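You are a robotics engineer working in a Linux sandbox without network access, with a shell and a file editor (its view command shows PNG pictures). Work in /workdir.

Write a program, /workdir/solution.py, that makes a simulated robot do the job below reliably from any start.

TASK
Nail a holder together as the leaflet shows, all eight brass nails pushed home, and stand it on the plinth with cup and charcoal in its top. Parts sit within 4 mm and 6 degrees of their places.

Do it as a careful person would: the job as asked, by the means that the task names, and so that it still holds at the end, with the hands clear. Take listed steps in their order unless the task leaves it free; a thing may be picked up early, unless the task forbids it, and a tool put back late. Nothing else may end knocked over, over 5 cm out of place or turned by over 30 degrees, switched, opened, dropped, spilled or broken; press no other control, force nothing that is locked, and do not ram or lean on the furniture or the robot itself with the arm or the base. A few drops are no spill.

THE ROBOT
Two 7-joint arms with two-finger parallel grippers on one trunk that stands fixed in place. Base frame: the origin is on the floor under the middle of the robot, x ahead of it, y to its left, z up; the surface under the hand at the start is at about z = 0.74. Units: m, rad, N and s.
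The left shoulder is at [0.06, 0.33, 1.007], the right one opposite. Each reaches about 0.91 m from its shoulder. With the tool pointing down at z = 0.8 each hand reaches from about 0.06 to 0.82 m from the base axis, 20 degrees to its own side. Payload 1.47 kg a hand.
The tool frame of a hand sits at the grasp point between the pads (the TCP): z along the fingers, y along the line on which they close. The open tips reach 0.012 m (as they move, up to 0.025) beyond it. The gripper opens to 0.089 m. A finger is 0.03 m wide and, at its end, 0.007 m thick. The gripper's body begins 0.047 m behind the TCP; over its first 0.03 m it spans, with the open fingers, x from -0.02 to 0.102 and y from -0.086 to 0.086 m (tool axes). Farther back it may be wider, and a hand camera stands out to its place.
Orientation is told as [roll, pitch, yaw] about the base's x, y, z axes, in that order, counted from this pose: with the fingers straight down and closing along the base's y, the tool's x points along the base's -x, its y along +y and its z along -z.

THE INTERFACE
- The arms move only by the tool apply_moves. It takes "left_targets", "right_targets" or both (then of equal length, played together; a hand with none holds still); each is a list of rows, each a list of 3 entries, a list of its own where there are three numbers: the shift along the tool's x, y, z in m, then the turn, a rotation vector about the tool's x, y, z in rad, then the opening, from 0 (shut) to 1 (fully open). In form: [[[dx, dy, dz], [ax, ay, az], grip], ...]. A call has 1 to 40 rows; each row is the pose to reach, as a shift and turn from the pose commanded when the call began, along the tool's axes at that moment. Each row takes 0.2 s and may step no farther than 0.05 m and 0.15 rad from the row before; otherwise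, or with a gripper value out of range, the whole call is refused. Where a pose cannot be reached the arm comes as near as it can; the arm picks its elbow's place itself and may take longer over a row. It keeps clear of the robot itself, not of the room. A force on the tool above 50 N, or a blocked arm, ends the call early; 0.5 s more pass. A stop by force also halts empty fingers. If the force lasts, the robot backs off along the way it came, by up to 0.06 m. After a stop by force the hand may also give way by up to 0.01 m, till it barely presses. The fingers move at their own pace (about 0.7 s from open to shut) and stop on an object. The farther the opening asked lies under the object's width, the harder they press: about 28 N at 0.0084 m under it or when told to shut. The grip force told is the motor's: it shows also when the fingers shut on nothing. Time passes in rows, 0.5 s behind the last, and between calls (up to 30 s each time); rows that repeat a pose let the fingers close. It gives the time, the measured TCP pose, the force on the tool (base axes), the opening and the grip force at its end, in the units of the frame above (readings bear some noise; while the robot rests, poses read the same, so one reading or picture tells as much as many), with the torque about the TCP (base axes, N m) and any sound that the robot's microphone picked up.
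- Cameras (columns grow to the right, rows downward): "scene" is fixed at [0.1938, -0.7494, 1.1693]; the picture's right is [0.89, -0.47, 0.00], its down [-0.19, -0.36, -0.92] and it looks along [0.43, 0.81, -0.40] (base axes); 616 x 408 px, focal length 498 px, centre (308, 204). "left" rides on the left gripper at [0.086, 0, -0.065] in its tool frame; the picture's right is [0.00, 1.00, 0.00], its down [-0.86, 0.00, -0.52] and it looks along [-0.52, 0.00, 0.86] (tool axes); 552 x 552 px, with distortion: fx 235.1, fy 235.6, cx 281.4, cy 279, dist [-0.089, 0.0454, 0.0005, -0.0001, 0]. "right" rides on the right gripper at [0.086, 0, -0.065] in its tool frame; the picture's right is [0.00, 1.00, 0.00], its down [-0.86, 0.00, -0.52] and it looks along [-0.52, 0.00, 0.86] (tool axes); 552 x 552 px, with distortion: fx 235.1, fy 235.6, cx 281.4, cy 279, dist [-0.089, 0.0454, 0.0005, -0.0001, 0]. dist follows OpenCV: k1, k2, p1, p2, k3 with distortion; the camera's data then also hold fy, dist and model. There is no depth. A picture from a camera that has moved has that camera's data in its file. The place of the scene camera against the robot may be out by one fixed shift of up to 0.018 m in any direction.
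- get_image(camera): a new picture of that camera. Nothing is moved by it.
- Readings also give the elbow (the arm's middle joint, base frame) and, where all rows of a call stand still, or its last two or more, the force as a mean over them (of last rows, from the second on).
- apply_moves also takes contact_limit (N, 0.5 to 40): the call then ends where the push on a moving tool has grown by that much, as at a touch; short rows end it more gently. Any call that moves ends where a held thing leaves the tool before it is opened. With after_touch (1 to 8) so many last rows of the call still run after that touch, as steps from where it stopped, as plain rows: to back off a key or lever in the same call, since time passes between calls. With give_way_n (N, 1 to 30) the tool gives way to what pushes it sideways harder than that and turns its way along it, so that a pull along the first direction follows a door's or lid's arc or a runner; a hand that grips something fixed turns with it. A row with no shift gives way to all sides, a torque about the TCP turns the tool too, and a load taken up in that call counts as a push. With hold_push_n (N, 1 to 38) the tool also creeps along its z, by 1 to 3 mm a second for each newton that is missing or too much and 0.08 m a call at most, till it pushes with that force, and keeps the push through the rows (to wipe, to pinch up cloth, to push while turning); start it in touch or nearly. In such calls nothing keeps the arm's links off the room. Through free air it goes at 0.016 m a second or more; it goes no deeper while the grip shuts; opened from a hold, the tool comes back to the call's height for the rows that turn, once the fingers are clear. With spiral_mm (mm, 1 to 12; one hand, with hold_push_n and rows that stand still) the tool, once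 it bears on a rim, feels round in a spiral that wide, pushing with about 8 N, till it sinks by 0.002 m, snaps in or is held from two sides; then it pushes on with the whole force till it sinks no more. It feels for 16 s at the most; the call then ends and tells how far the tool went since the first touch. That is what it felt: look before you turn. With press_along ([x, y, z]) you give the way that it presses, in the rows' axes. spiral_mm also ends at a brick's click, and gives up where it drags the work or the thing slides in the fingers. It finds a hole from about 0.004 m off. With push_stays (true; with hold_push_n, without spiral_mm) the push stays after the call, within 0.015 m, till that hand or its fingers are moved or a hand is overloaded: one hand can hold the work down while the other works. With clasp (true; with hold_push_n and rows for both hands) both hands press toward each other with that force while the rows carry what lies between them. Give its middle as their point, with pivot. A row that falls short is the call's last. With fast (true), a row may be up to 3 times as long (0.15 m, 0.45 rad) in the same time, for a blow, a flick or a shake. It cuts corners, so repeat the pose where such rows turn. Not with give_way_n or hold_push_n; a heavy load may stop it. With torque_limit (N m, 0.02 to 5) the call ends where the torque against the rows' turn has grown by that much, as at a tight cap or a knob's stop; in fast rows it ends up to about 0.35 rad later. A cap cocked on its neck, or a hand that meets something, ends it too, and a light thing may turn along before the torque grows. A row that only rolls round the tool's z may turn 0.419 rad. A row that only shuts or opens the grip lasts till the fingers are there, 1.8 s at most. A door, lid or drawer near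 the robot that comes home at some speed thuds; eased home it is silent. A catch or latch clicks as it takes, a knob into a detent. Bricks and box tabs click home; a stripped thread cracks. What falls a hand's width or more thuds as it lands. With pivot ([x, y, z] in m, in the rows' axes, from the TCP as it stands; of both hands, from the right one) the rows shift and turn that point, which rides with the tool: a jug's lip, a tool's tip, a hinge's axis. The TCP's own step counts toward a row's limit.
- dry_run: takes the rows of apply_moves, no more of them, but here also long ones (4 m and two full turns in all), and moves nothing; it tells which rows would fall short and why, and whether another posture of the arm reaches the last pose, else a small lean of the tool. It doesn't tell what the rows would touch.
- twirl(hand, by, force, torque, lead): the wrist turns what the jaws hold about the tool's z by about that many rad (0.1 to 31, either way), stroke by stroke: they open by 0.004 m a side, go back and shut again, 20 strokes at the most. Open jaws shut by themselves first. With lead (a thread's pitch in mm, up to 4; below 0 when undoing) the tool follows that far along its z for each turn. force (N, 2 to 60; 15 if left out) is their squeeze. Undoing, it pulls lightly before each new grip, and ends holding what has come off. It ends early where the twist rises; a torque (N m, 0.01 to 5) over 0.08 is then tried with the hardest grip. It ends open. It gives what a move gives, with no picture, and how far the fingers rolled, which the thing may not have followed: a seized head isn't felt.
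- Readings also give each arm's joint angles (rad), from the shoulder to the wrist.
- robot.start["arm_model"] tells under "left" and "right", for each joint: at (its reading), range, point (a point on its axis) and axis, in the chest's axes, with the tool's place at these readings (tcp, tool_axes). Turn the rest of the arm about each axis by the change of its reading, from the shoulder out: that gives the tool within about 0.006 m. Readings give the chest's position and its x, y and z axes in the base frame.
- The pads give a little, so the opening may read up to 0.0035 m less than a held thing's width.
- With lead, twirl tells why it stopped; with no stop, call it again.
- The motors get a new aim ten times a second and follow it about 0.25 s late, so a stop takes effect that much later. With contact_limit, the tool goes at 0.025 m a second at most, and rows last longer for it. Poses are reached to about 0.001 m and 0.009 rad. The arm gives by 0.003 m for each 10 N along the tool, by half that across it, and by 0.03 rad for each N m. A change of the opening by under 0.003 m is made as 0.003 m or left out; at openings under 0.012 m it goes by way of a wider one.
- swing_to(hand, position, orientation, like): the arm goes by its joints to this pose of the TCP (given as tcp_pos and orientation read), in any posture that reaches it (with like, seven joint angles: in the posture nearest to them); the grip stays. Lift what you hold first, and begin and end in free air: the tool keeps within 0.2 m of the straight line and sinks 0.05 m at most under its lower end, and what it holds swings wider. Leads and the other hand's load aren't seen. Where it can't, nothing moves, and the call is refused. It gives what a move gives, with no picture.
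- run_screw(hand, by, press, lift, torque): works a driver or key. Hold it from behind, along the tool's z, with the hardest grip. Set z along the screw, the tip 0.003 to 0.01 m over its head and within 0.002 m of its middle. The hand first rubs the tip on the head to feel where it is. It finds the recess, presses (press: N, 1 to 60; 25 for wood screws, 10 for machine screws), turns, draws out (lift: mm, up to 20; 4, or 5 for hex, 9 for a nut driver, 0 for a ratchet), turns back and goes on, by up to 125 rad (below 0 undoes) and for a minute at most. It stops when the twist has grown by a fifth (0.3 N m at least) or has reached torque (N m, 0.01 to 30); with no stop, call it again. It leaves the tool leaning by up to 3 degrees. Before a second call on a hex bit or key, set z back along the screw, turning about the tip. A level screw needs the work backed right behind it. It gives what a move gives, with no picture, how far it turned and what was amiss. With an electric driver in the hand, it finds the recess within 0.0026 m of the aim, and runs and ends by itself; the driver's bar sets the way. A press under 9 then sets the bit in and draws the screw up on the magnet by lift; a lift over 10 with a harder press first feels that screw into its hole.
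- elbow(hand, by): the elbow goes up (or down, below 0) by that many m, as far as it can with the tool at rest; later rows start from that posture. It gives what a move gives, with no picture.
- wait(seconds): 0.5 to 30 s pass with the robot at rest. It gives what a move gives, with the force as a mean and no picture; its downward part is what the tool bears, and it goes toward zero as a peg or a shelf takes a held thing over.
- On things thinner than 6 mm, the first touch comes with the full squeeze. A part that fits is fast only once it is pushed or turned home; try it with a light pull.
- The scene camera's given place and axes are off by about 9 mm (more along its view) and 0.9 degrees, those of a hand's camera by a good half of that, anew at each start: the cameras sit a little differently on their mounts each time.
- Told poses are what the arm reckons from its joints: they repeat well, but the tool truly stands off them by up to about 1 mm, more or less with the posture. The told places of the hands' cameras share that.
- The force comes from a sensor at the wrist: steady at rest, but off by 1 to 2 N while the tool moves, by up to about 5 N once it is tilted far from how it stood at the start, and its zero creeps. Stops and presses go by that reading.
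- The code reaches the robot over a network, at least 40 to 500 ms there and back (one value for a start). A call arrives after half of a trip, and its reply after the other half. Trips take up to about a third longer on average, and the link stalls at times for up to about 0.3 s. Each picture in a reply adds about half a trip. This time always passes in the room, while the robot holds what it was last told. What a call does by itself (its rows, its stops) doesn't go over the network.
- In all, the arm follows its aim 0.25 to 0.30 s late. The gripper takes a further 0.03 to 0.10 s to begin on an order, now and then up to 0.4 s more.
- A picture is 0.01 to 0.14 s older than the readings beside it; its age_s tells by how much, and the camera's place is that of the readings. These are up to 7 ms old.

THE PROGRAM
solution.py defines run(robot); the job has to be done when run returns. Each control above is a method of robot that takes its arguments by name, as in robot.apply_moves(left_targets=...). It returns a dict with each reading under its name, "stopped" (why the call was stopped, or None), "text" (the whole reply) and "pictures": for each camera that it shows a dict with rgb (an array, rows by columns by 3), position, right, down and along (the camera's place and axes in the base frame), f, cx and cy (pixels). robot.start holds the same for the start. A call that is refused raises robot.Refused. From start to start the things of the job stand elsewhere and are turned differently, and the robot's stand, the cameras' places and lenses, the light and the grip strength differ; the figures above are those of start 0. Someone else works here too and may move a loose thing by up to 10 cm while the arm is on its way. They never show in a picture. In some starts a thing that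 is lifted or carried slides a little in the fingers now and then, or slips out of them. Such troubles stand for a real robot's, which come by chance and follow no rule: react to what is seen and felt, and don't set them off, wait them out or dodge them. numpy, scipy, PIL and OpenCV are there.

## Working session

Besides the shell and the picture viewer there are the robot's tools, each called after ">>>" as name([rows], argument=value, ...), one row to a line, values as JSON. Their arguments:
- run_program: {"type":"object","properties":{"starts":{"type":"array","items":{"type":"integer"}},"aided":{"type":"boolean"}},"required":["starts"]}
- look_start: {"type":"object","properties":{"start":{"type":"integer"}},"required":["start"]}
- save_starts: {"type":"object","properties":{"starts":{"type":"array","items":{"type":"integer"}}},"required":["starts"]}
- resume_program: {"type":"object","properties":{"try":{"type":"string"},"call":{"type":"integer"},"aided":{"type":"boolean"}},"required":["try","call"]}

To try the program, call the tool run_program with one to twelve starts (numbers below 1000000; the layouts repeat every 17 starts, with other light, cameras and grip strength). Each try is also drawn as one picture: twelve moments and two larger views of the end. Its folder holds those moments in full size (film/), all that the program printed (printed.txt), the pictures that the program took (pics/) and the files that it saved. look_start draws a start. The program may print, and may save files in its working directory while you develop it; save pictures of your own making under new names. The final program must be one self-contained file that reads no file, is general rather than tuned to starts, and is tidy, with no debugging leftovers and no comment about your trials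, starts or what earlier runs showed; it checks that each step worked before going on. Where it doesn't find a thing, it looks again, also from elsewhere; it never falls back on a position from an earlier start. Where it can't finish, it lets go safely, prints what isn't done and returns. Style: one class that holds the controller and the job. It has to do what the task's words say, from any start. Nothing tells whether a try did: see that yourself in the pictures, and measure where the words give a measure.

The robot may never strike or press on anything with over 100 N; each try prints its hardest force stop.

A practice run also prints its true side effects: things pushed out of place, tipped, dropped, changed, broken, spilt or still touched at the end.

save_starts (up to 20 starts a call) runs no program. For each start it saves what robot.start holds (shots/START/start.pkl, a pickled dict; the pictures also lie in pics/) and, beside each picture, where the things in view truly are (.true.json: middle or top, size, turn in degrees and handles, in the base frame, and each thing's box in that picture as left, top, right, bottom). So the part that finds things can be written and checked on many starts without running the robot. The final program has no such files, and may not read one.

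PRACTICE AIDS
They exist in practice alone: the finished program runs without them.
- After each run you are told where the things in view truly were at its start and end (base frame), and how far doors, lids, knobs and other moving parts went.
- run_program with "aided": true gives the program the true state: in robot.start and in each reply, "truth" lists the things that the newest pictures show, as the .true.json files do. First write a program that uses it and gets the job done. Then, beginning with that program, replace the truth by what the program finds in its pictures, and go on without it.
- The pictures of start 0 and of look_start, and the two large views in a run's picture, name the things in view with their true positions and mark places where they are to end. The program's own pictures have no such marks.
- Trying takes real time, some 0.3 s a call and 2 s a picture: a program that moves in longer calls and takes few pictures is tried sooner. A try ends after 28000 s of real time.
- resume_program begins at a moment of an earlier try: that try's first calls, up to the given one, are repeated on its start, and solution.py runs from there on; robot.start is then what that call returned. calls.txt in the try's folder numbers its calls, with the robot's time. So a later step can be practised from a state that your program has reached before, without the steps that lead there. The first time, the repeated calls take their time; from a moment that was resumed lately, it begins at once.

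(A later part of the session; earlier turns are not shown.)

```bash
cd /workdir && cat src/d_view.py src/e_fallen.py src/e_nail.py
```

```text
# Pictures. A view holds a picture, its lens, the poses of tool and camera, and the solids of the other hand.

def project(view, points, camera=None):
    camera = view.camera if camera is None else camera
    local = (points - camera[:3, 3]) @ camera[:3, :3]
    depth = np.maximum(local[..., 2], 1e-4)
    x, y = np.clip(local[..., 0] / depth, -3, 3), np.clip(local[..., 1] / depth, -3, 3)
    k1, k2, p1, p2, k3 = view.dist
    r = np.minimum(x * x + y * y, view.widest)
    gain = 1 + r * (k1 + r * (k2 + r * k3))
    bent = np.stack([x * gain + 2 * p1 * x * y + p2 * (r + 2 * x * x), y * gain + p1 * (r + 2 * y * y) + 2 * p2 * x * y], -1)
    return bent * view.focal + view.centre


def sample(image, pixels):
    flat = pixels.reshape(len(pixels), -1, 2).astype(np.float32)
    return cv2.remap(image, flat, None, cv2.INTER_LINEAR).reshape(pixels.shape[:-1] + image.shape[2:])


def free_of_hand(view, margin):
    """The pixels that the hand itself doesn't cover."""
    free = np.zeros(view.rgb.shape[:2], np.float32)
    free[4:-4, 4:-4] = 1
    grid = np.stack(np.meshgrid(np.arange(0, free.shape[1], 4), np.arange(0, free.shape[0], 4)), -1) + 1.5
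    eye = view.camera[:3, 3]
    covered = hidden(eye, eye + 0.3 * rays_of(view, grid), solids_at(hand_shape(view.width, margin), view.tool))
    covered = cv2.resize(covered.reshape(grid.shape[:2]).astype(np.float32), free.shape[::-1])
    return free * (covered < 0.3)


def rays_of(view, pixels):
    lens = np.array([[view.focal[0], 0, view.centre[0]], [0, view.focal[1], view.centre[1]], [0, 0, 1]])
    flat = cv2.undistortPointsIter(np.reshape(pixels, (-1, 1, 2)).astype(float), lens, view.dist, None, None, (3, 20, 1e-4))
    return unit(np.c_[flat[:, 0], np.ones(len(flat))] @ view.camera[:3, :3].T)


def in_sight(view, points, solids=()):
    if not len(points):
        return np.zeros(0, bool)
    seen = sample(view.free, project(view, points)) > 0.99
    seen[seen] = ~hidden(view.camera[:3, 3], points[seen], list(solids) + view.partner)
    return seen


def visible_edges(view, samples, pose, solids):
    points = carry(pose, samples.points)
    facing = dot(samples.faces @ pose[:3, :3].T, unit(view.camera[:3, 3] - points)[:, None])
    index = np.flatnonzero(facing.max(1) > 0.12)
    return index[in_sight(view, points[index], solids)]


def find_edges(view, points, along, reach):
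    """For points on model edges: the nearby picture edge, the measure across it, and its strength from 0 to 1.

    The unit of length is a pixel or, close by, 0.6 mm.
    """
    pixels = project(view, points)
    scale = np.maximum(0.6 * MM * view.focal[0] / norm(points - view.camera[:3, 3]), 1)[:, None]
    tangent = unit(project(view, points + along * MM) - pixels) * scale
    across = tangent[:, ::-1] * [1, -1]
    steps = np.arange(-reach - 1, reach + 1.1, 0.5)
    line = pixels[:, None] + steps[:, None] * across[:, None]
    profile = sum(sample(view.tone, line + k * tangent[:, None]) for k in (-1.5, -0.5, 0.5, 1.5)) / 4
    slope = norm(profile[:, 2:] - profile[:, :-2])
    before, here, after, steps = slope[:, :-2], slope[:, 1:-1], slope[:, 2:], steps[2:-2]
    merit = np.sqrt(here) * (here >= before) * (here > after) * np.exp(-(steps / reach) ** 2)
    rows, best = np.arange(len(pixels)), merit.argmax(1)
    before, here, after = before[rows, best], here[rows, best], after[rows, best]
    offset = steps[best] + np.clip(0.25 * (after - before) / np.maximum(2 * here - before - after, 1e-6), -0.25, 0.25)
    strength = np.clip((here - 0.015) / 0.06, 0, 1) * (merit[rows, best] > 0)
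    return pixels + offset[:, None] * across, across / scale ** 2, strength


def solve(misfit, weights, spread, tolerance, start):
    """Robust least squares for small changes that are expected within their spread."""
    change = start.copy()
    base = misfit(change)
    slopes = np.stack([(misfit(change + step) - base) / 1e-5 for step in 1e-5 * np.eye(len(change))], 1)
    prior = np.diag(1 / np.square(spread))
    for _ in range(6):
        trust = weights / (1 + ((base + slopes @ (change - start)) / tolerance) ** 2) ** 2
        change = start - np.linalg.solve(slopes.T @ (slopes * trust[:, None]) + prior, slopes.T @ (base * trust) + prior @ start)
    return change


def nudge(change):
    return shift(*change[:3]) @ turn(*change[3:6])


def nudged(pose, change, frame=None):
    """A pose shifted along a frame's axes and turned about them; without one, the base axes at the pose's own origin."""
    frame = shift(*pose[:3, 3]) if frame is None else frame
    return frame @ nudge(change) @ inverse(frame) @ pose


def told_camera(picture):
    told = np.eye(4)
    told[:3, :3] = Rotation.from_matrix(np.transpose([picture["right"], picture["down"], picture["along"]])).as_matrix()
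    return placed(told, picture["position"])


def make_view(picture, mount, correction, width, margin):
    rgb = np.asarray(picture["rgb"], np.float32)
    told = told_camera(picture)
    view = SimpleNamespace(rgb=rgb, tone=cv2.GaussianBlur(np.sqrt(rgb + 8) / 5, (0, 0), 0.6), width=width, partner=[],
                           told=told, camera=told @ correction, tool=told @ inverse(mount),
                           dist=np.array(picture.get("dist", np.zeros(5)), float),
                           focal=np.array([picture["f"], picture.get("fy", picture["f"])]),
                           centre=np.array([picture["cx"], picture["cy"]]) - 0.5)
    view.widest = 1.3 * np.sum((view.centre / view.focal) ** 2)
    view.free = free_of_hand(view, margin)
    return view


def fit_pose(views, shape, pose, spread, around=(), reaches=(5, 3, 2, 1.5), frame=None, calibrate=False):
    """Lays a shape's edges on those in the views.

    The spread says how far the pose may move and turn in the frame. Gives the pose, the share
    of the edges that agree, and (when calibrating) what is to be added to the cameras' poses.
    """
    samples = edge_samples(shape, 2 * MM)
    spread = np.maximum(np.r_[spread, [5 * MM] * 3 + [0.01] * 3] if calibrate else spread, 1e-7) * 0.3
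    change, agreement = np.zeros(len(spread)), 0.0

    def camera(view, c):
        return view.camera @ nudge(c[6:]) if calibrate else view.camera

    def misfit(c):
        points = carry(nudged(pose, c, frame), samples.points)
        return np.concatenate([dot(project(v, points[i], camera(v, c)) - at, across) for v, i, at, across, _ in found])

    for reach in reaches:
        now, found = nudged(pose, change, frame), []
        for view in views:
            trial = SimpleNamespace(**{**vars(view), "camera": camera(view, change)})
            index = visible_edges(trial, samples, now, solids_at(shape, now) + list(around))
            if len(index):
                found.append((view, index) + find_edges(trial, carry(now, samples.points[index]),
                                                        samples.along[index] @ now[:3, :3].T, reach))
        if sum(len(f[1]) for f in found) < 20:
            return pose, 0.0, np.eye(4)
        strength = np.concatenate([f[4] for f in found])
        change = solve(misfit, strength, spread, 0.6 * reach, change)
        agreement = np.mean(strength * np.exp(-misfit(change) ** 2))
    return nudged(pose, change, frame), agreement, nudge(change[6:]) if calibrate else np.eye(4)


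def ground_grid(low, high, cell):
    return np.stack(np.meshgrid(np.arange(low[0], high[0], cell), np.arange(low[1], high[1], cell)), -1)


def at_height(grid, z):
    return np.concatenate([grid, np.full(grid.shape[:-1] + (1,), z)], -1)


def grain_at(views, grid, z):
    """How the pictures' edges run on a level plane: doubled directions, at most 1 long."""
    total, count = np.zeros(grid.shape, np.float32), np.zeros(grid.shape[:2], np.float32)
    for view in views:
        pixels = project(view, at_height(grid, z))
        plan = cv2.GaussianBlur(sample(view.tone, pixels), (0, 0), 0.7)
        gx, gy = cv2.Sobel(plan, -1, 1, 0) / 8, cv2.Sobel(plan, -1, 0, 1) / 8
        xx, yy, xy = dot(gx, gx), dot(gy, gy), dot(gx, gy)
        weight = cv2.erode(sample(view.free, pixels), np.ones((5, 5))) / (1 + (norm(at_height(grid, z) - view.camera[:3, 3]) / 0.4) ** 4)
        total += np.dstack([xx - yy, 2 * xy]) * (weight / (xx + yy + 0.002))[..., None]
        count += weight
    return total / (count[..., None] + 0.05)


def search(views, shape, rest, low, high, yaws, count, cell=2.5 * MM):
    """The likeliest poses of a shape that lies as in rest, anywhere between two corners and at any of the yaws."""
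    lying = moved(shape, rest)
    samples = edge_samples(lying, 2 * cell)
    upper = (samples.faces[:, :, 2].max(1) > 0.45) & ~hidden(np.array([0, 0, 50.0]), samples.points, lying.solids)
    points, along = samples.points[upper], samples.along[upper]
    size = int(norm(points[:, :2]).max() / cell) + 2
    grid = ground_grid(np.asarray(low[:2]) - size * cell, np.asarray(high[:2]) + size * cell, cell)
    levels = np.round(points[:, 2] / (1.6 * cell))
    grain = {level: grain_at(views, grid, points[levels == level, 2].mean()).transpose(2, 0, 1).copy() for level in set(levels)}
    rows, columns = grid.shape[0] - 2 * size, grid.shape[1] - 2 * size
    scores = np.zeros((len(yaws), rows, columns), np.float32)
    for score, yaw in zip(scores, yaws):
        cells = np.round(carry(turn(z=yaw), points)[:, :2] / cell).astype(int) + size
        for (i, j), level, angle in zip(cells, levels, 2 * (np.arctan2(along[:, 1], along[:, 0]) + yaw)):
            window = grain[level][:, j:j + rows, i:i + columns]
            score -= cv2.addWeighted(window[0], np.cos(angle), window[1], np.sin(angle), 0)
    poses = []
    for _ in range(count):
        k, j, i = np.unravel_index(scores.argmax(), scores.shape)
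        poses.append((scores[k, j, i] / len(points), shift(*grid[j + size, i + size]) @ turn(z=yaws[k]) @ rest))
        scores[abs(wrap(yaws - yaws[k])) < 0.5, max(j - 6, 0):j + 7, max(i - 6, 0):i + 7] = -np.inf
    return poses


def jig_in(view, guess, far, yaws):
    """The jig's pose as one view shows it, and how well it agrees."""
    found = [hit for up in np.arange(-18, 19, 6) * MM
             for hit in search([view], JIG, shift(z=guess[2, 3] + up), guess[:3, 3] - far, guess[:3, 3] + far,
                               heading(guess) + yaws, 1, 3 * MM)]
    fits = [fit_pose([view], JIG, pose, [0.02] * 3 + [0.03] * 3, reaches=(7, 5, 4, 3, 2, 1.5))[:2]
            for _, pose in sorted(found, key=lambda hit: -hit[0])[:3]]
    return max(fits, key=lambda fit: fit[1])


def calibrated(views, jig):
    """From one hand's views at several yaws: the jig's pose, their agreement, and how the camera sits off its told pose."""
    fits = [(view,) + jig_in(view, jig, 0.036, np.arange(-2, 3) * DEG) for view in views]
    fits = [(view.told, inverse(view.camera) @ pose) for view, pose, agreement in fits if agreement > 0.8 * max(f[2] for f in fits)]
    corners = JIG.corners[::8]

    def misfit(c):
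        return np.ravel([carry(told @ nudge(c[6:]) @ seen, corners) - carry(nudged(jig, c), corners) for told, seen in fits]) / MM

    change = np.zeros(12)
    for tolerance in (20, 2):
        change = solve(misfit, 0.1, np.r_[0.02, 0.02, 1e-6, 1e-6, 1e-6, 0.03, [8 * MM] * 3, [0.01] * 3], tolerance, change)
    for view in views:
        view.camera = view.told @ nudge(change[6:])
    jig, agreement, more = fit_pose(views, JIG, nudged(jig, change), [0.01, 0.01, 0, 0, 0, 0.02], calibrate=True)
    return jig, agreement, nudge(change[6:]) @ more


# Fallen things in pictures. They may lie in any way, so their edges are first found in space.

def edge_planes(view, items):
    """For each pixel, the normal of the plane through the eye and the edge there, at most 1 long. Known edges are left out."""
    gx, gy = cv2.Sobel(view.tone, -1, 1, 0) / 8, cv2.Sobel(view.tone, -1, 0, 1) / 8
    xx, yy, xy = (cv2.GaussianBlur(dot(a, b), (0, 0), 0.8) for a, b in ((gx, gx), (gy, gy), (gx, gy)))
    angle = np.arctan2(2 * xy, xx - yy) / 2
    strength = view.free * np.hypot(xx - yy, 2 * xy) / (cv2.dilate(xx + yy, np.ones((5, 5))) + 0.001)
    for item in items:
        samples = edge_samples(item.shape, max(item.size / 300, MM))
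        for pixel in project(view, carry(item.pose, samples.points[visible_edges(view, samples, item.pose, solids_of(items))])):
            cv2.circle(strength, pixel.round().astype(int).tolist(), 2, 0, -1)
    pixels = ground_grid((0, 0), angle.shape[::-1], 1)
    normals = unit(np.cross(rays_of(view, pixels), rays_of(view, pixels + np.dstack([-np.sin(angle), np.cos(angle)]))))
    return (normals.reshape(angle.shape + (3,)) * np.sqrt(strength)[..., None]).astype(np.float32)


def edge_cloud(views, planes, items, low, high):
    """Points in free air at which the views agree on an edge, and the directions of these edges."""
    cloud = []
    for z in TABLE_TOP + np.arange(4, 190, 3) * MM:
        points = at_height(ground_grid(low, high, 2 * MM), z)
        normals = np.stack([sample(image, project(view, points)) / (1 + (norm(points - view.camera[:3, 3])[..., None] / 0.4) ** 8)
                            for view, image in zip(views, planes)], 2)
        votes = dot(normals, normals).sum(2)
        points, normals, votes = points[votes > 1.5], normals[votes > 1.5], votes[votes > 1.5]
        spread, axes = np.linalg.eigh(normals.transpose(0, 2, 1) @ normals)
        cloud.append(np.c_[points, axes[:, :, 0], votes - 100 * spread[:, 0]][gaps(points, items) > 3 * MM])
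    cloud = np.vstack(cloud)
    cloud = cloud[np.argsort(-cloud[:, 6])[:2000]]
    return cloud[:, :3], cloud[:, 3:6]


def air_at(points, items):
    """How far points are from the things, below 0 inside them. The stands have slots and count as hollow."""
    return np.minimum(gaps(points, [item for item in items if item.name not in STANDS]), gaps(points, items).clip(0))


def poses_from(rotations, positions):
    poses = np.tile(np.eye(4), (len(positions), 1, 1))
    poses[:, :3, :3], poses[:, :3, 3] = rotations, positions
    return poses


def frames_on(points, directions, count, chance):
    """Poses on edges chosen by chance, with x along the edge."""
    pick = chance.integers(len(points), size=count)
    x = directions[pick] * chance.choice((-1, 1), (count, 1))
    y = unit(np.cross(x, chance.normal(size=(count, 3))))
    return poses_from(np.stack([x, y, np.cross(x, y)], 2), points[pick])


def search_fallen(views, shape, items, low, high, chance):
    """The likeliest poses of a shape that lies in any way among the known things, between two corners."""
    planes = [edge_planes(view, items) for view in views]
    maps = [distance_transform_edt(norm(image) < 0.75, return_indices=True) for image in planes]
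    maps = [np.dstack([unit(image)[tuple(index)] * view.free[..., None], distance]).astype(np.float32)
            for view, image, (distance, index) in zip(views, planes, maps)]
    cloud, samples = edge_cloud(views, planes, items, low, high), edge_samples(shape)
    if not len(cloud[0]):
        return []
    few, cell = np.linspace(0, len(samples.points) - 1, 90).astype(int), 5 * MM
    grid = np.array([at_height(ground_grid(low, high, cell), TABLE_TOP + z) for z in np.arange(-0.03, 0.2, cell)])
    air = air_at(grid, items)

    def merits(poses, blur):
        turned, total, weights = poses[:, :3, :3].transpose(0, 2, 1), 0, 0.5
        points, along = samples.points[few] @ turned + poses[:, None, :3, 3], samples.along[few] @ turned
        for view, image in zip(views, maps):
            edge, toward = sample(image, project(view, points)), view.camera[:3, 3] - poses[:, :3, 3]
            facing = (samples.faces[few] @ (turned @ toward[..., None])[..., 0].T).max(1).T > 0
            miss = (edge[..., 3] / blur) ** 2 + (dot(edge[..., :3], along) / (0.1 + 0.02 * blur)) ** 2
            weight = norm(edge[..., :3]) / (1 + (norm(toward)[:, None] / 0.35) ** 8)
            total, weights = total + (weight * facing * np.exp(-miss)).mean(1), weights + weight.mean(1)
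        lowest = map_coordinates(air, (points - grid[0, 0, 0]).T[::-1] / cell, order=1, mode="nearest").min(0)
        return total / weights / (1 + (lowest / MM / (blur + 3)) ** 4)

    def best_of(poses, merit, count):
        rivals = ((cdist(poses[:, :3, 3], poses[:, :3, 3]) < 15 * MM) & (merit > merit[:, None])).sum(1)
        return poses[np.argsort(-merit * 0.95 ** rivals)[:count]]

    batches = (frames_on(*cloud, 4000, chance) @ np.linalg.inv(frames_on(samples.points, samples.along, 4000, chance)) for _ in range(20))
    kept = np.vstack([poses[np.argsort(-merits(poses, 7))[:60]] for poses in batches])
    kept = best_of(kept, merits(kept, 7), 360)
    for blur in (7, 6, 5, 5, 4, 4, 3, 3, 2.5, 2.5, 2, 2):
        steps = (chance.normal(0, blur * MM / 2, (len(kept), 30, 6)) * np.linspace(0, 1.4, 30)[:, None]).reshape(-1, 6)
        turns = Rotation.from_rotvec(1.5 * steps[:, 3:] / norm(shape.corners).mean()).as_matrix()
        poses = np.repeat(kept, 30, 0) @ poses_from(turns, steps[:, :3])
        merit = merits(poses, blur).reshape(-1, 30)
        kept = best_of(poses[30 * np.arange(len(kept)) + merit.argmax(1)], merit.max(1), int(0.8 * len(kept)))
    return list(kept)


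def weighed_fit(views, shape, pose, spread, items, trust):
    """A fitted pose and its merit, which is low if the shape is mostly hidden, floats or sticks in something."""
    around, samples = solids_of(items), edge_samples(shape, 5 * MM)
    pose, agreement, _ = fit_pose(views, shape, pose, spread, around, (4, 3, 2, 1.5))
    seen, unscreened = (sum(len(visible_edges(view, samples, pose, solids_at(shape, pose) + screens)) for view in views)
                        for screens in (around, []))
    lowest = air_at(carry(pose, np.vstack([shape.corners, samples.points, 0.7 * shape.corners + 0.3 * shape.corners.mean(0)])), items).min()
    twin = any(item.shape is shape and norm(item.pose[:3, 3] - pose[:3, 3]) < 5 * MM for item in items)
    return pose, 0 if twin else trust * agreement * (seen / (unscreened + 1)) ** 0.3 / (1 + (lowest / (6 * MM)) ** 4)


# Nails in pictures.

def yellowness(tone):
    return (tone[..., 1] - tone[..., 2]) / (tone[..., 1] + 0.3)


def brass_spots(views, solids, low, high, z):
    """Places at a height where the pictures agree on something small and yellow, the plainest first."""
    cell = 1.5 * MM
    points = at_height(ground_grid(low, high, cell), z)
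    maps, spots = [], []
    for view in views:
        yellow = cv2.morphologyEx(cv2.GaussianBlur(yellowness(view.tone), (0, 0), 0.8), cv2.MORPH_TOPHAT, np.ones((17, 17)))
        maps.append(cv2.dilate(yellow, np.ones((3, 3))))
        plan = cv2.GaussianBlur(sample(yellow * view.free, project(view, points)), (0, 0), 1.5)
        peaks = points[(plan > 0.05) & (plan == cv2.dilate(plan, np.ones((13, 13)))) & (norm(points - view.camera[:3, 3]) < 0.45)]
        spots.append(peaks[in_sight(view, peaks, solids)])
    spots = np.vstack(spots)
    if not len(spots):
        return []
    weights = np.array([in_sight(view, spots, solids) / (1 + (norm(spots - view.camera[:3, 3]) / 0.35) ** 6) for view in views])
    values = np.array([sample(yellow, project(view, spots)) for view, yellow in zip(views, maps)])
    plain = ((weights * np.sqrt(values)).sum(0) / (weights.sum(0) + 0.1)) ** 2
    found = []
    for i in np.argsort(-plain):
        if plain[i] > 0.03 and all(norm(spots[i] - spot) > 12 * MM for _, spot in found):
            found.append((plain[i], spots[i]))
    return found


def patch_of(view, points, radius, solids=()):
    """The rays and colours of the pixels that look at the space round some points, past the hands and clear of the solids."""
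    eye, centre = view.camera[:3, 3], points.mean(0)
    distance = norm(centre - eye)
    if unit(centre - eye) @ view.camera[:3, 2] < 0.55:
        return None
    half = int(2 * (radius + norm(points - centre).max()) / distance * view.focal[0]) + 2
    pixels = (ground_grid((-half, -half), (half, half), 1) + project(view, centre).round()).reshape(-1, 2).astype(int)
    pixels = pixels[((pixels >= 0) & (pixels < view.free.shape[::-1])).all(1)]
    if len(pixels) < 100:
        return None
    rays = rays_of(view, pixels)
    depths = rays @ (points - eye).T
    misses = dot(points - eye, points - eye) - depths ** 2
    ends = eye + rays * np.take_along_axis(depths, misses.argmin(1)[:, None], 1)
    keep = misses.min(1) < radius ** 2
    keep[keep] = ~(hidden(eye, ends[keep], view.partner + solids_at(hand_shape(view.width), view.tool))
                   | hidden(eye, (ends + radius * rays)[keep], solids))
    if keep.sum() < 100:
        return None
    colours = view.tone[pixels[keep, 1], pixels[keep, 0]]
    return SimpleNamespace(eye=eye, rays=rays[keep], blur=0.4 * distance / view.focal[0], yellow=yellowness(colours),
                           colours=np.linalg.qr(colours - colours.mean(0))[0])


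def nail_cover(patch, pose, blur):
    """How much of each pixel a nail covers, scaled to mean 0 and length 1."""
    balls = carry(pose, NAIL_BALLS[:, :3]) - patch.eye
    outside = (np.sqrt(np.maximum(dot(balls, balls) - (patch.rays @ balls.T) ** 2, 0)) - NAIL_BALLS[:, 3]).min(1)
    cover = -np.tanh(outside / (2 * np.hypot(patch.blur, blur)))
    return unit(cover - cover.mean())


def likeness(patches, pose, blur=0.0):
    """How well yellow pixels and a nail at the pose go together, up to 1."""
    return np.average([nail_cover(p, pose, blur) @ unit(p.yellow - p.yellow.mean()) for p in patches],
                      weights=[len(p.rays) for p in patches])


def fit_nail(patches, guesses, spread, frame=None):
    """Lays a nail on the patches, from the best of the guesses. Gives its pose and its likeness."""
    patches = [patch for patch in patches if patch]
    if not patches:
        return guesses[0], 0.0
    pose, change = max(guesses, key=lambda guess: likeness(patches, guess, 0.6 * MM)), np.zeros(6)

    def misfit(c):
        covers = [nail_cover(p, nudged(pose, c, frame), blur) for p in patches]
        return np.concatenate([(cover - p.colours @ (cover @ p.colours)) * len(cover) ** 0.5 for p, cover in zip(patches, covers)])

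    for blur in np.array([1, 1, 0.6, 0.6, 0.3, 0.3, 0, 0, 0, 0]) * MM:
        change = solve(misfit, 0.1, np.maximum(spread, 1e-7), 10, change)
    pose = nudged(pose, change, frame)
    return pose, likeness(patches, pose)


def lying_nail(views, spot, solids):
    """The pose and the likeness of a nail that lies at a spot."""
    patches = [patch_of(view, spot[None], 26 * MM, grown(solids, 2 * MM)) for view in views if in_sight(view, spot[None], solids)[0]]
    guesses = [shift(*spot) @ turn(z=yaw) @ turn(y=90 * DEG) @ shift(z=-along)
               for yaw in np.arange(0, 360, 12) * DEG for along in (0, 3 * MM, 8 * MM)]
    return fit_nail(sorted(filter(None, patches), key=lambda patch: patch.blur)[:3], guesses, [0.01, 0.01, 0, 0, 0, 0.5])


def hole_in(view, mouth):
    """Where a view shows a hole on the surface of a mouth's pose, and how dark it is."""
    grid = at_height(ground_grid((-8 * MM, -8 * MM), (8 * MM, 8 * MM), 0.1 * MM), 0)
    light = sample(view.tone, project(view, carry(mouth, grid)))[..., :2].mean(-1)
    dark = cv2.morphologyEx(light, cv2.MORPH_BLACKHAT, cv2.getStructuringElement(cv2.MORPH_ELLIPSE, (47, 47)))
    dark = np.where(norm(grid) < 4 * MM, cv2.GaussianBlur(dark, (0, 0), 7), 0)
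    return carry(mouth, grid.reshape(-1, 3)[dark.argmax()]), dark.max() / light.max()
```

```bash
cd /workdir && cat src/e_ways.py src/f_job.py
```

```text
# Ways to hold the things. A grip has the tool's pose in the thing's frame, the width held with its play,
# the openings to come and to leave with, and how far above its place the fingers keep the thing.

def grips_at(frame, width, opening, leans=(0,), cost=0.0, strain=3.0, release=None, rise=0):
    """Grips whose finger tips go as deep as a frame's origin, along its z, and close along its y."""
    grips = []
    for lean, half_turn in itertools.product(np.array(leans) * DEG, (0, np.pi)):
        back = (11 * abs(np.sin(lean)) - 4 * (1 - np.cos(lean))) * MM
        tool = frame @ shift(z=-back) @ turn(y=lean) @ turn(z=half_turn) @ shift(z=-tip_reach(width * MM))
        grips.append(SimpleNamespace(tool=tool, width=width * MM, play=(0.6 + width / 16) * MM, rise=at_mm(z=rise),
                                     opening=min(opening * MM, WIDE_OPEN), release=min((release or opening) * MM, WIDE_OPEN),
                                     cost=cost + strain * abs(lean)))
    return grips


def both_ways(*angles):
    return [0] + [side * angle for angle in angles for side in (-1, 1)]


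def edge_grips(place, depth):
    """On the faces of a side panel, over its upper edge."""
    return [grip for x in (0, -20, -35) for grip in
            grips_at(place @ at_mm(x, 0, half_depth(x) - depth) @ DOWN, THICK, 24, both_ways(10, 20, 30), -x / 25)]


def face_panel_grips():
    return grips_at(at_mm(-24, 0, 1.2 - THICK / 2) @ DOWN, 2 * half_width(-9), 89, both_ways(5, 10), strain=12)


def body_grips(place):
    """Across the holder, from over a keyhole panel."""
    return grips_at(place @ at_mm(-26, 0, half_depth(-26) + THICK - 26) @ DOWN, 2 * half_width(-11), 89, both_ways(10, 20, 30))


def rim_grips():
    """On a wall of the holder, from its wide end."""
    walls = SIDE_PLACES + [side @ FACE_PLACE @ ON_EDGE for side in (np.eye(4), OVER)]
    return [grip for wall in walls for grip in grips_at(wall @ at_mm(40) @ turn(y=-90 * DEG), THICK, 22, both_ways(10, 20, 30))]


def cup_grips():
    return (grips_at(at_mm(z=33) @ DOWN, 71, 86, both_ways(8, 14, 20), 4, release=77, rise=9) +
            grips_at(at_mm(z=32) @ turn(z=90 * DEG) @ DOWN, 84, 89, both_ways(8, 16)))


def grips_round(spans, beyond):
    """From all sides on each (frame, width), closing along the frame's y, with the tips so many mm beyond its origin."""
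    return [grip for (frame, width), angle in itertools.product(spans, np.arange(16) * np.pi / 8)
            for grip in grips_at(frame @ turn(y=angle) @ at_mm(z=beyond), width, width + 13, cost=3 + 30 * abs(frame[0, 3]))]


def panel_grips(half, xs, place=np.eye(4)):
    """All round a panel that lies in the x-z plane of its place: on its faces, and across it at each x."""
    faces = [at_mm(x, 0, side * (half(x) - 10)) for x in (-50, -15, 15, 50) for side in (-1, 1)] + [at_mm(-55), at_mm(55)]
    return (grips_round([(place @ frame, THICK) for frame in faces], 8) +
            grips_round([(place @ at_mm(x) @ ON_EDGE, 2 * half(x + 12)) for x in xs], 2.6))


def tube_grips(depth):
    """All round the trough or the holder: across its width, and across its depth, which is so much more than a side panel's."""
    return grips_round([(at_mm(-26, 0, z), 2 * half_width(-13)) for z in (-18, 18)] +
                       [(at_mm(x, y, THICK - depth / 2) @ ON_EDGE, 2 * half_depth(x + 13) + depth) for x in (-25, 10) for y in (-32, 32)], 10)


def nail_grips():
    """On the shank of a lying nail with the head standing out, and on the head from behind."""
    grips = []
    for roll in np.array(both_ways(5, 10)) * DEG:
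        frame = turn(z=roll) @ at_mm(3.7 - 11 * abs(roll), 0, 22.5) @ turn(y=90 * DEG)
        grips += grips_at(frame, 2, 8, (-5, 0, 5, 10), 8 * abs(roll), 6)
    for lean in both_ways(8, 16, 24):
        grips += grips_at(turn(z=90 * DEG) @ at_mm(z=4.5 + 11 * abs(np.sin(lean * DEG))), 9, 16, [lean], strain=6)
    return grips


def rough_grip(pose, points, numbers):
    """A grip from above on whatever comes between the fingers of a thing that has these points.

    The numbers are the tips' x and y from the thing, their height over the table, yaw, lean, roll, and the opening to spare.
    """
    x, y, height, yaw, lean, roll, spare = numbers
    tips, opening = shift(*pose[:2, 3] + (x, y)) @ turn(z=yaw) @ turn(roll, lean) @ DOWN, 0
    for _ in range(3):
        tips[2, 3] = TABLE_TOP + max(height, 0.8 * MM) + 11 * MM * abs(tips[2, 0]) + (opening / 2 + 7 * MM) * abs(tips[2, 1])
        local = carry(inverse(tips) @ pose, points)
        between, firm = (local[(abs(local[:, 0]) < (15.5 - 2 * rim) * MM) & (local[:, 2] < -rim * MM)] for rim in (-1, 2.5))
        if not len(firm):
            return None
        low, high = between[:, 1].min(), between[:, 1].max()
        tips, opening = tips @ shift(y=(low + high) / 2), high - low + max(spare, 4 * MM)
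    across = between[between[:, 1] > high - 0.5 * MM].mean(0) - between[between[:, 1] < low + 0.5 * MM].mean(0)
    cost = (3 + 6 * np.arccos(unit(across)[1]) ** 2 + 2 * np.log1p((high - low - np.ptp(firm[:, 1])) / MM)
            + 30 * norm(tips[:2, 3] - pose[:2, 3]) + 5 * max(opening - WIDE_OPEN, 0) / MM)
    grip = grips_at(inverse(pose) @ tips, (high - low) / MM, opening / MM, cost=cost)[0]
    grip.width, grip.play = opening / 2, opening / 2 - MM
    return grip


def kind_of(shape, rest=np.eye(4), period=360, flips=False, grips=(), more=()):
    """A kind of thing: how it rests, after how many degrees it looks the same, whether it does so when turned over,
    its usual grips, and more for when these won't do."""
    twins = [turn(z=yaw * DEG) @ side for yaw in range(0, 180, period) for side in (np.eye(4), OVER)[:1 + flips]]
    return SimpleNamespace(shape=shape, rest=rest, yaws=np.arange(0, period, 4) * DEG, twins=twins, grips=list(grips), all_grips=[*grips, *more])


KINDS = {
    "leaflet": kind_of(LEAFLET),
    "nail block": kind_of(NAIL_BLOCK, period=180),
    "plinth": kind_of(PLINTH, period=180),
    "cup": kind_of(CUP, period=180, grips=cup_grips(), more=grips_round([(at_mm(z=26), 70), (at_mm(z=14) @ turn(z=90 * DEG), 53)], 7)),
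    "charcoal": kind_of(CHARCOAL, CHARCOAL_REST, 20, True, grips_at(at_mm(z=1) @ DOWN, 33, 44, both_ways(8, 14, 19), release=36),
                        grips_round([(np.eye(4), 33), (at_mm(10) @ ON_EDGE, 16)], 3)),
    "side panel": kind_of(SIDE_PANEL, SIDE_REST, 360, True, edge_grips(np.eye(4), 19), panel_grips(half_depth, (-45, 0, 45))),
    "keyhole panel": kind_of(FACE_PANEL, FACE_REST, 360, True, face_panel_grips(), panel_grips(half_width, (-55, -18), ON_EDGE)),
    "nail": kind_of(NAIL, grips=nail_grips()),
    "trough": kind_of(TROUGH, grips=body_grips(np.eye(4)) + [g for place in SIDE_PLACES for g in edge_grips(place @ OVER, 25)],
                      more=tube_grips(THICK)),
    "holder": kind_of(HOLDER, grips=body_grips(np.eye(4)) + body_grips(OVER) + rim_grips(), more=tube_grips(2 * THICK)),
}

# How far a fit may move a pose along and about the base axes, or for a held thing the tool's axes.
LYING = [0.01, 0.01, 0.001, 0.002, 0.002, 0.1]
LOOSE = [0.01, 0.01, 0.01, 0.1, 0.1, 0.1]
PINCHED = [0.01, 0.001, 0.01, 0.005, 0.15, 0.02]
SPANNED = [0.01, 0.002, 0.01, 0.005, 0.15, 0.1]
SLIGHT = [0.003, 0.003, 0.003, 0.003, 0.003, 0.006]
SEATED = [0.002, 0.002, 0.002, 0.02, 0.02, 0.02]

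# The first looks over the table: hand, place from the jig's middle, distance and yaw.
SURVEY = [(RIGHT, -0.1, -0.33, 0.25, 0), (RIGHT, 0.11, -0.36, 0.25, 180), (RIGHT, 0, -0.3, 0.25, 90),
          (LEFT, -0.1, 0.02, 0.26, 0), (LEFT, 0, 0, 0.25, 90), (LEFT, -0.04, 0.04, 0.25, 180), (LEFT, 0, 0.05, 0.25, 270),
          (LEFT, -0.04, 0.3, 0.27, 270), (LEFT, -0.04, 0.33, 0.29, 180),
          (RIGHT, -0.04, -0.15, 0.25, 90), (RIGHT, -0.11, -0.08, 0.25, 180), (RIGHT, -0.11, -0.12, 0.25, 290)]


TRIES = 8
AIR = 25 * MM


class Trouble(Exception):
    """A step didn't work."""


def thing(name, shape, pose):
    return SimpleNamespace(name=name, shape=shape, pose=pose, size=norm(shape.corners).max(), lost=False,
                           kind=KINDS.get(name.rstrip(" 0123456789")))


def hand_at(pose, width):
    return thing("hand", whole_hand(int(round(width / MM))), pose)


def solids_of(items):
    return [planes for item in items for planes in solids_at(item.shape, item.pose)]


def gaps(points, items):
    """How far points are from the things, up to 0.15 m."""
    out = np.full(points.shape[:-1], 0.15)
    for item in items:
        near = norm(points - item.pose[:3, 3]) < item.size + 0.15
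        if near.any():
            out[near] = np.minimum(out[near], gap_to(carry(inverse(item.pose), points[near]), item.shape.solids))
    return out


def clearance(poses, width, items, load=None):
    """The room to spare between the things and a hand with its load, at each of the poses."""
    points, room = hand_probes(int(round(width / MM)))
    if load:
        outline = np.vstack([load.shape.corners, edge_samples(load.shape, 15 * MM).points])
        points, room = np.vstack([points, carry(load.pose, outline)]), np.r_[room, np.zeros(len(outline))]
    return (gaps(np.array([carry(pose, points) for pose in poses]), items) - room).min(1)


def squeeze(room):
    """The cost of having little room."""
    return np.interp(room / MM, (-100, 0, 1.5, 5), (200, 7, 2, 0))


def apart(a, b):
    """The distance and the angle between two poses."""
    return norm(a[:3, 3] - b[:3, 3]), norm(rotvec(inverse(a) @ b))


def close(a, b, distance, angle):
    return np.less(apart(a, b), (distance, angle)).all()


class Job:
    """The controller of the two arms, and the job that they do."""

    def __init__(self, robot):
        self.robot = robot
        self.readings = dict(robot.start)
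        chest = shift(*self.readings["chest position"])
        chest[:3, :3] = Rotation.from_matrix(np.transpose(self.readings["chest axes"])).as_matrix()
        self.arm = {hand: arm_from(self.readings["arm_model"][hand], chest) for hand in OTHER}
        self.aim = {hand: self.measured(hand) for hand in OTHER}
        self.opening = {hand: WIDE_OPEN for hand in OTHER}
        self.mounts = {hand: [] for hand in OTHER}
        self.correction = {hand: None for hand in OTHER}
        self.load = {hand: None for hand in OTHER}
        self.things = {}
        self.nails_seen, self.nails_left, self.standing = 0, 2 * len(HOLES), None
        self.chance, self.variety = np.random.default_rng(0), 0
        self.note("table", box((-2000, 2000), (-2000, 2000), (-500, 0)), shift(z=TABLE_TOP))

    # Readings

    def measured(self, hand):
        pose = np.eye(4)
        pose[:3, :3] = Rotation.from_euler("xyz", self.readings[hand + "_orientation"]).as_matrix()
        return placed(pose @ DOWN, self.readings[hand + "_tcp_pos"])

    def joints(self, hand):
        return np.array(self.readings[hand + "_joint angles"])

    def width(self, hand):
        return self.readings[hand + "_width"]

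    def force(self, hand):
        return np.array(self.readings[hand + "_force"])

    # What is where

    def note(self, name, shape, pose):
        self.things[name] = thing(name, shape, pose)
        return self.things[name]

    def others(self, *names):
        return [item for name, item in self.things.items() if name not in names and not item.lost]

    def loose_nails(self):
        return [item for item in self.others() if item.shape is NAIL]

    def bulk(self, hand, pose=None):
        """A hand, its load and its arm as things, where they are or at another pose."""
        posture = self.joints(hand) if pose is None else self.plan(hand, [pose])[1]
        pose, load = self.aim[hand] if pose is None else pose, self.load[hand]
        items = [hand_at(pose, self.width(hand))] + ([thing(load.name, load.shape, pose @ load.pose)] if load else [])
        if posture is not None:
            _, (elbow,), (wrist,) = forward(self.arm[hand], posture)
            items += [thing("arm", LIMB, placed(turn_between([0, 0, 1], unit(elbow - end)), end)) for end in (wrist, self.arm[hand].point[0])]
        return items

    def room(self, hand, poses, width=None):
        """The room round a hand and its load at each pose. The other arm counts as thicker than it is."""
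        width, load = width or self.width(hand), self.load[hand]
        return np.minimum(clearance(poses, width, self.others(), load), clearance(poses, width, self.bulk(OTHER[hand]), load) - 15 * MM)

    # Planning

    def cheapest(self, options, judge):
        """Of (cost, option) pairs, the best option once the judge's cost is added. After trouble, chance has a say."""
        best, least = None, np.inf
        costs = np.array([cost for cost, _ in options]) + self.chance.uniform(0, self.variety, len(options))
        for i in np.argsort(costs):
            if costs[i] + 0.15 >= least:
                break
            cost = costs[i] + judge(options[i][1])
            if cost < least:
                best, least = options[i][1], cost
        return best

    def awkwardness(self, hand, postures):
        """A cost of postures: near joint limits, stretched, twisted, with a low elbow or with the arm near something."""
        arm = self.arm[hand]
        _, elbow, wrist = forward(arm, postures)
        spare = np.minimum(postures - arm.range[:, 0], arm.range[:, 1] - postures)
        stretch = norm(wrist - arm.point[0])
        room = gaps(np.stack([elbow * part + wrist * (1 - part) for part in (0, 0.4, 1)], 1), self.others()).min(1)
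        cost = (12 * (np.maximum(0.5 - spare, 0) ** 2).sum(1) + 0.3 * postures[:, 2] ** 2 + 0.25 * postures[:, 4] ** 2
                + 40 * np.maximum(stretch - longest(arm) + 0.03, 0) + 60 * np.maximum(0.37 - stretch, 0) ** 2
                + 1.5 * np.maximum(-postures[:, 5], 0) + 10 * np.maximum(arm.point[0, 2] + 0.08 - elbow[:, 2], 0))
        return np.where((spare.min(1) > 0.1) & (stretch < longest(arm) - 4 * MM) & (stretch > 0.19) & (room > 0.065), cost, np.inf)

    def plan(self, hand, poses, near=None, haste=0.03):
        """The cost of going through poses that lie close together, and the posture to begin with."""
        later, later_cost = None, None
        for pose in poses[::-1]:
            postures = postures_for(self.arm[hand], pose, 360)
            cost = self.awkwardness(hand, postures) if len(postures) else np.zeros(0)
            postures, cost = postures[cost < np.inf], cost[cost < np.inf] / len(poses)
            if not len(postures):
                return np.inf, None
            if later is not None:
                jump = cdist(postures, later, "sqeuclidean")
                cost = cost + np.where(jump < 2.5, 0.5 * jump + later_cost, np.inf).min(1)
            later, later_cost = postures, cost
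        later_cost = later_cost + haste * ((later - (self.joints(hand) if near is None else near)) ** 2).sum(1)
        return later_cost.min(), later[later_cost.argmin()]

    def swing_is_clear(self, hand, needed, start, end):
        parts = np.linspace(0, 1, 7 + int(8 * abs(end - start).max()))
        poses, elbows, wrists = forward(self.arm[hand], start + parts[:, None] * (end - start))
        path, forearm = poses[:, :3, 3], np.linspace(wrists, elbows, 4)
        return (cdist(path, np.linspace(path[0], path[-1])).min(1).max() < 0.19 and path[:, 2].min() > path[[0, -1], 2].min() - 0.045
                and gaps(forearm, self.others() + self.bulk(OTHER[hand])).min() > 0.06 and self.room(hand, poses).min() > needed)

    def route(self, hand, goal):
        """The postures by way of which an arm gets to the goal, clear of everything."""
        arm, start = self.arm[hand], self.joints(hand)
        needed = min(AIR, *self.room(hand, forward(arm, [start, goal])[0])) - 6 * MM
        clear, middle = functools.partial(self.swing_is_clear, hand, needed), (start + goal) / 2

        def raised(posture, up, back):
            pose = forward(arm, posture)[0][0]
            cost, found = self.plan(hand, [shift(*(unit(arm.point[0, :2] - pose[:2, 3]) * back), up) @ pose], posture, 2)
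            return found if cost < np.inf else posture

        def detours():
            yield []
            for ends in ([middle], [start], [goal], [start, goal], [start, middle, goal]):
                for up, back in ((0.05, 0), (0.06, 0.04), (0.12, 0.04), (0.12, 0.12), (0.2, 0.1), (0.22, 0.22)):
                    yield [raised(posture, up, back) for posture in ends]
            for _ in range(150):
                yield [raised(posture, *self.chance.uniform((0.03, -0.05), (0.2, 0.15))) + self.chance.normal(0, scatter, 7)
                       for posture, scatter in ((start, 0.1), (middle, 0.35), (goal, 0.1))]

        for stops in detours():
            if stops:
                poses = forward(arm, stops)[0]
                if self.awkwardness(hand, np.array(stops)).max() > 12 or self.room(hand, poses).min() < AIR or poses[:, 0, 3].min() < 0.25:
                    continue
            if all(map(clear, [start] + stops, stops + [goal])):
                return stops
        raise Trouble(f"the {hand} arm finds no free way")

    def clear_of(self, hand, pose, wanted=AIR, least=0.0, opening=None):
        """The nearest pose with the room wanted that a straight way joins to a pose. The fingers may have another opening on that way."""
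        if not least and self.room(hand, [pose])[0] > wanted:
            return pose
        up, back, home = np.array([0, 0, 1]), -pose[:3, 2], unit(self.arm[hand].point[0] - pose[:3, 3])
        distances, options = np.arange(0, 0.2, 0.005), []
        for direction in (up, back) if least else (up, back, up + back, up + home, back + home, home, up + (0, SIDE[hand], 0)):
            poses = [shift(*unit(direction) * far) @ pose for far in distances]
            room = self.room(hand, poses)
            passage = self.room(hand, poses, opening) if opening else room
            loss = np.maximum.accumulate(np.minimum(np.maximum.accumulate(passage), 10 * MM) - passage).clip(0)
            cost = 20 * distances + (loss + (wanted + 3 * MM - room).clip(0) / 3 + (least - distances).clip(0)) / MM + 0.7 * bool(options)
            options.append((cost.min(), poses[cost.argmin()]))
        return min(options, key=lambda option: option[0] + 9 * (self.plan(hand, [option[1], pose])[0] == np.inf))[1]

    # Moving

    def swing(self, hand, pose, posture, splits=3):
        """Goes to a pose by the joints. A way that the robot refuses is gone in parts, the shortest ones by feel."""
        angles = Rotation.from_matrix((pose @ DOWN)[:3, :3]).as_euler("xyz")
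        try:
            self.readings.update(self.robot.swing_to(hand=hand, position=pose[:3, 3].tolist(),
                                                     orientation=angles.tolist(), like=posture.tolist()))
        except self.robot.Refused:
            self.log("refused", splits, pose @ DOWN, posture)  #dev
            middle = (self.joints(hand) + posture) / 2
            if splits:
                self.swing(hand, forward(self.arm[hand], middle)[0][0], middle, splits - 1)
                self.swing(hand, pose, posture, splits - 1)
            else:
                self.move(hand, pose, contact_limit=8)
        self.aim[hand] = pose
        self.trace("swing", hand)  #dev
        if self.readings["stopped"] or not close(self.measured(hand), pose, 5 * MM, 0.05):
            self.readings.update(self.robot.wait(seconds=1))
            self.aim[hand] = self.measured(hand)
            self.trace("wait", hand)  #dev
            self.check_holds()
            raise Trouble(f"the {hand} arm was stopped on its way")
        self.check_holds()

    def withdraw(self, hand):
        pose = self.clear_of(hand, self.aim[hand])
        if pose is not self.aim[hand]:
            self.move(hand, pose)

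    def travel(self, hand, pose, *onward):
        """Takes a hand through free air to a pose, in a posture that also suits the poses onward."""
        if close(self.aim[hand], pose, 0.04, 0.02):
            room = self.room(hand, np.linspace(self.aim[hand], pose, 9))
            if room.min() > room[[0, -1]].min() - MM:
                self.move(hand, pose)
                return
        self.withdraw(hand)
        gate = self.clear_of(hand, pose)
        cost, posture = self.plan(hand, [gate, pose, *onward])
        if cost == np.inf:
            raise Trouble(f"a pose is out of the {hand} arm's reach")
        for stop in self.route(hand, posture):
            self.swing(hand, forward(self.arm[hand], stop)[0][0], stop)
        self.swing(hand, gate, posture)
        if gate is not pose:
            self.move(hand, pose)

    def move(self, hand, pose, creep=0.0, step=1.2 * MM, **options):
        """Moves a hand straight to a pose, the last stretch in short steps. Tells whether nothing stopped it."""
        start = self.aim[hand]
        change = inverse(start) @ pose
        way, angle = change[:3, 3], rotvec(change)
        slow = min(1.0, creep / max(norm(way), 1e-6))
        brisk = int(np.ceil((1 - slow) * max(norm(angle) / 0.1, norm(way) / 0.02, 0.5)))
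        parts = np.r_[np.linspace(0, 1 - slow, brisk + 1)[1:],
                      np.linspace(1 - slow, 1, min(int(np.ceil(slow * max(norm(way) / step, norm(angle) / 0.03, 0.5))), 40 - brisk) + 1)[1:]]
        rows = [[(way * part).tolist(), (angle * part).tolist(), self.opening[hand] / WIDE_OPEN] for part in parts]
        self.readings.update(self.robot.apply_moves(**{hand + "_targets": rows}, **options))
        self.aim[hand] = pose
        self.trace("move", hand)  #dev
        arrived = not self.readings["stopped"] and close(self.measured(hand), pose, 15 * MM, 0.1)
        if not arrived:
            got = np.clip((inverse(start) @ self.measured(hand))[:3, 3] @ way / max(way @ way, 1e-12), 0, 1)
            on_line = start @ nudge(got * np.r_[way, angle])
            self.aim[hand] = on_line if close(on_line, self.measured(hand), 3 * MM, 0.03) else self.measured(hand)
        self.check_holds()
        return arrived

    def set_fingers(self, hand, width):
        width = float(np.clip(width, 0, WIDE_OPEN))
        if width != self.opening[hand]:
            self.opening[hand] = width
            self.move(hand, self.aim[hand])
        return self.width(hand)

    def check_holds(self):
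        for hand, load in self.load.items():
            if load and self.width(hand) < self.opening[hand] + MM:
                self.load[hand] = None
                if not self.load[OTHER[hand]]:
                    self.note(load.name, load.shape, self.aim[hand] @ load.pose).lost = True
                raise Trouble(f"the {load.name} slipped out of the {hand} hand")

    # Seeing

    def picture(self, hand):
        picture = self.robot.get_image(camera=hand)["pictures"][hand]
        self.mounts[hand].append(inverse(self.measured(hand)) @ told_camera(picture))
        mount = np.mean(self.mounts[hand], 0)
        mount[:3, :3] = Rotation.from_matrix(mount[:3, :3]).as_matrix()
        known = self.correction[hand] is not None
        view = make_view(picture, mount, self.correction[hand] if known else np.eye(4), self.width(hand), (2.5 if known else 8) * MM)
        view.partner = solids_of([hand_at(self.measured(OTHER[hand]), self.width(OTHER[hand]))])
        self.keep(hand, picture, view)  #dev
        return view

    def look(self, hand, point, distance, yaw):
        """Takes a picture of a point from above, with the hand turned as near to the yaw as it can be."""
        def fault(pose):
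            ray = point - carry(pose, EYE)
            return 15 * abs(norm(ray) - distance) + norm((unit(ray) + (0, 0, 1)) * (1.4, 1.4, 5)) ** 2 + 12 * (1 - unit(ray) @ pose[:3, :3] @ SIGHT)

        def judge(pose):
            if self.room(hand, [pose])[0] < 12 * MM:
                return np.inf
            return self.plan(hand, [pose])[0] + 3 * hidden(carry(pose, EYE), point + AROUND, screens).mean()

        screens = [planes for planes in solids_of(self.others()) if gap_to(point[None], [planes])[0] > 6 * MM]
        (x, y), options = unit(point[:2] - self.arm[hand].point[0, :2]), []
        for angle, lean, farther in itertools.product(np.arange(-180, 180, 30) * DEG, np.arange(0, 61, 12) * DEG, (0, 0.025, 0.05, 0.09, 0.16)):
            pose = turn(y * lean, -x * lean) @ turn(z=yaw + angle) @ DOWN
            pose = placed(pose, point - pose[:3, :3] @ (SIGHT * (distance + farther) + EYE))
            options.append((0.5 * lean + abs(angle) + fault(pose), pose))
        pose = self.cheapest(options, judge)
        if pose is None:
            raise Trouble(f"the {hand} hand can't look there")
        self.travel(hand, pose)
        return self.picture(hand)

    def make_way(self, hand, work):
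        """Takes a hand to its own side of where its partner is going to work, unless it is there."""
        def in_the_way(pose, bulk):
            room = min(clearance([pose], self.width(hand), avoid, self.load[hand])[0], clearance(partner_poses, WIDE_OPEN, bulk).min())
            return room < 0.08 or SIDE[hand] * (pose[1, 3] - work[1, 3]) < 0.05

        def judge(pose):
            free = self.room(hand, [pose])[0] > AIR and not in_the_way(pose, self.bulk(hand, pose))
            return self.plan(hand, [pose], haste=0.2)[0] if free else np.inf

        partner_poses = work, shift(z=0.08) @ work
        avoid = [item for pose in partner_poses for item in self.bulk(OTHER[hand], pose)]
        if in_the_way(self.aim[hand], self.bulk(hand)):
            places = (0.42, 0.17, 0.22), (0.42, 0.3, 0.22), (0.4, 0.45, 0.25), (0.33, 0.58, 0.27), (0.25, 0.72, 0.36)
            pose = self.cheapest([(4 * y, shift(x, SIDE[hand] * y, TABLE_TOP + z) @ turn(z=yaw * DEG) @ DOWN)
                                  for yaw in range(0, 360, 45) for x, y, z in places], judge)
            if pose is not None:
                self.travel(hand, pose)
```

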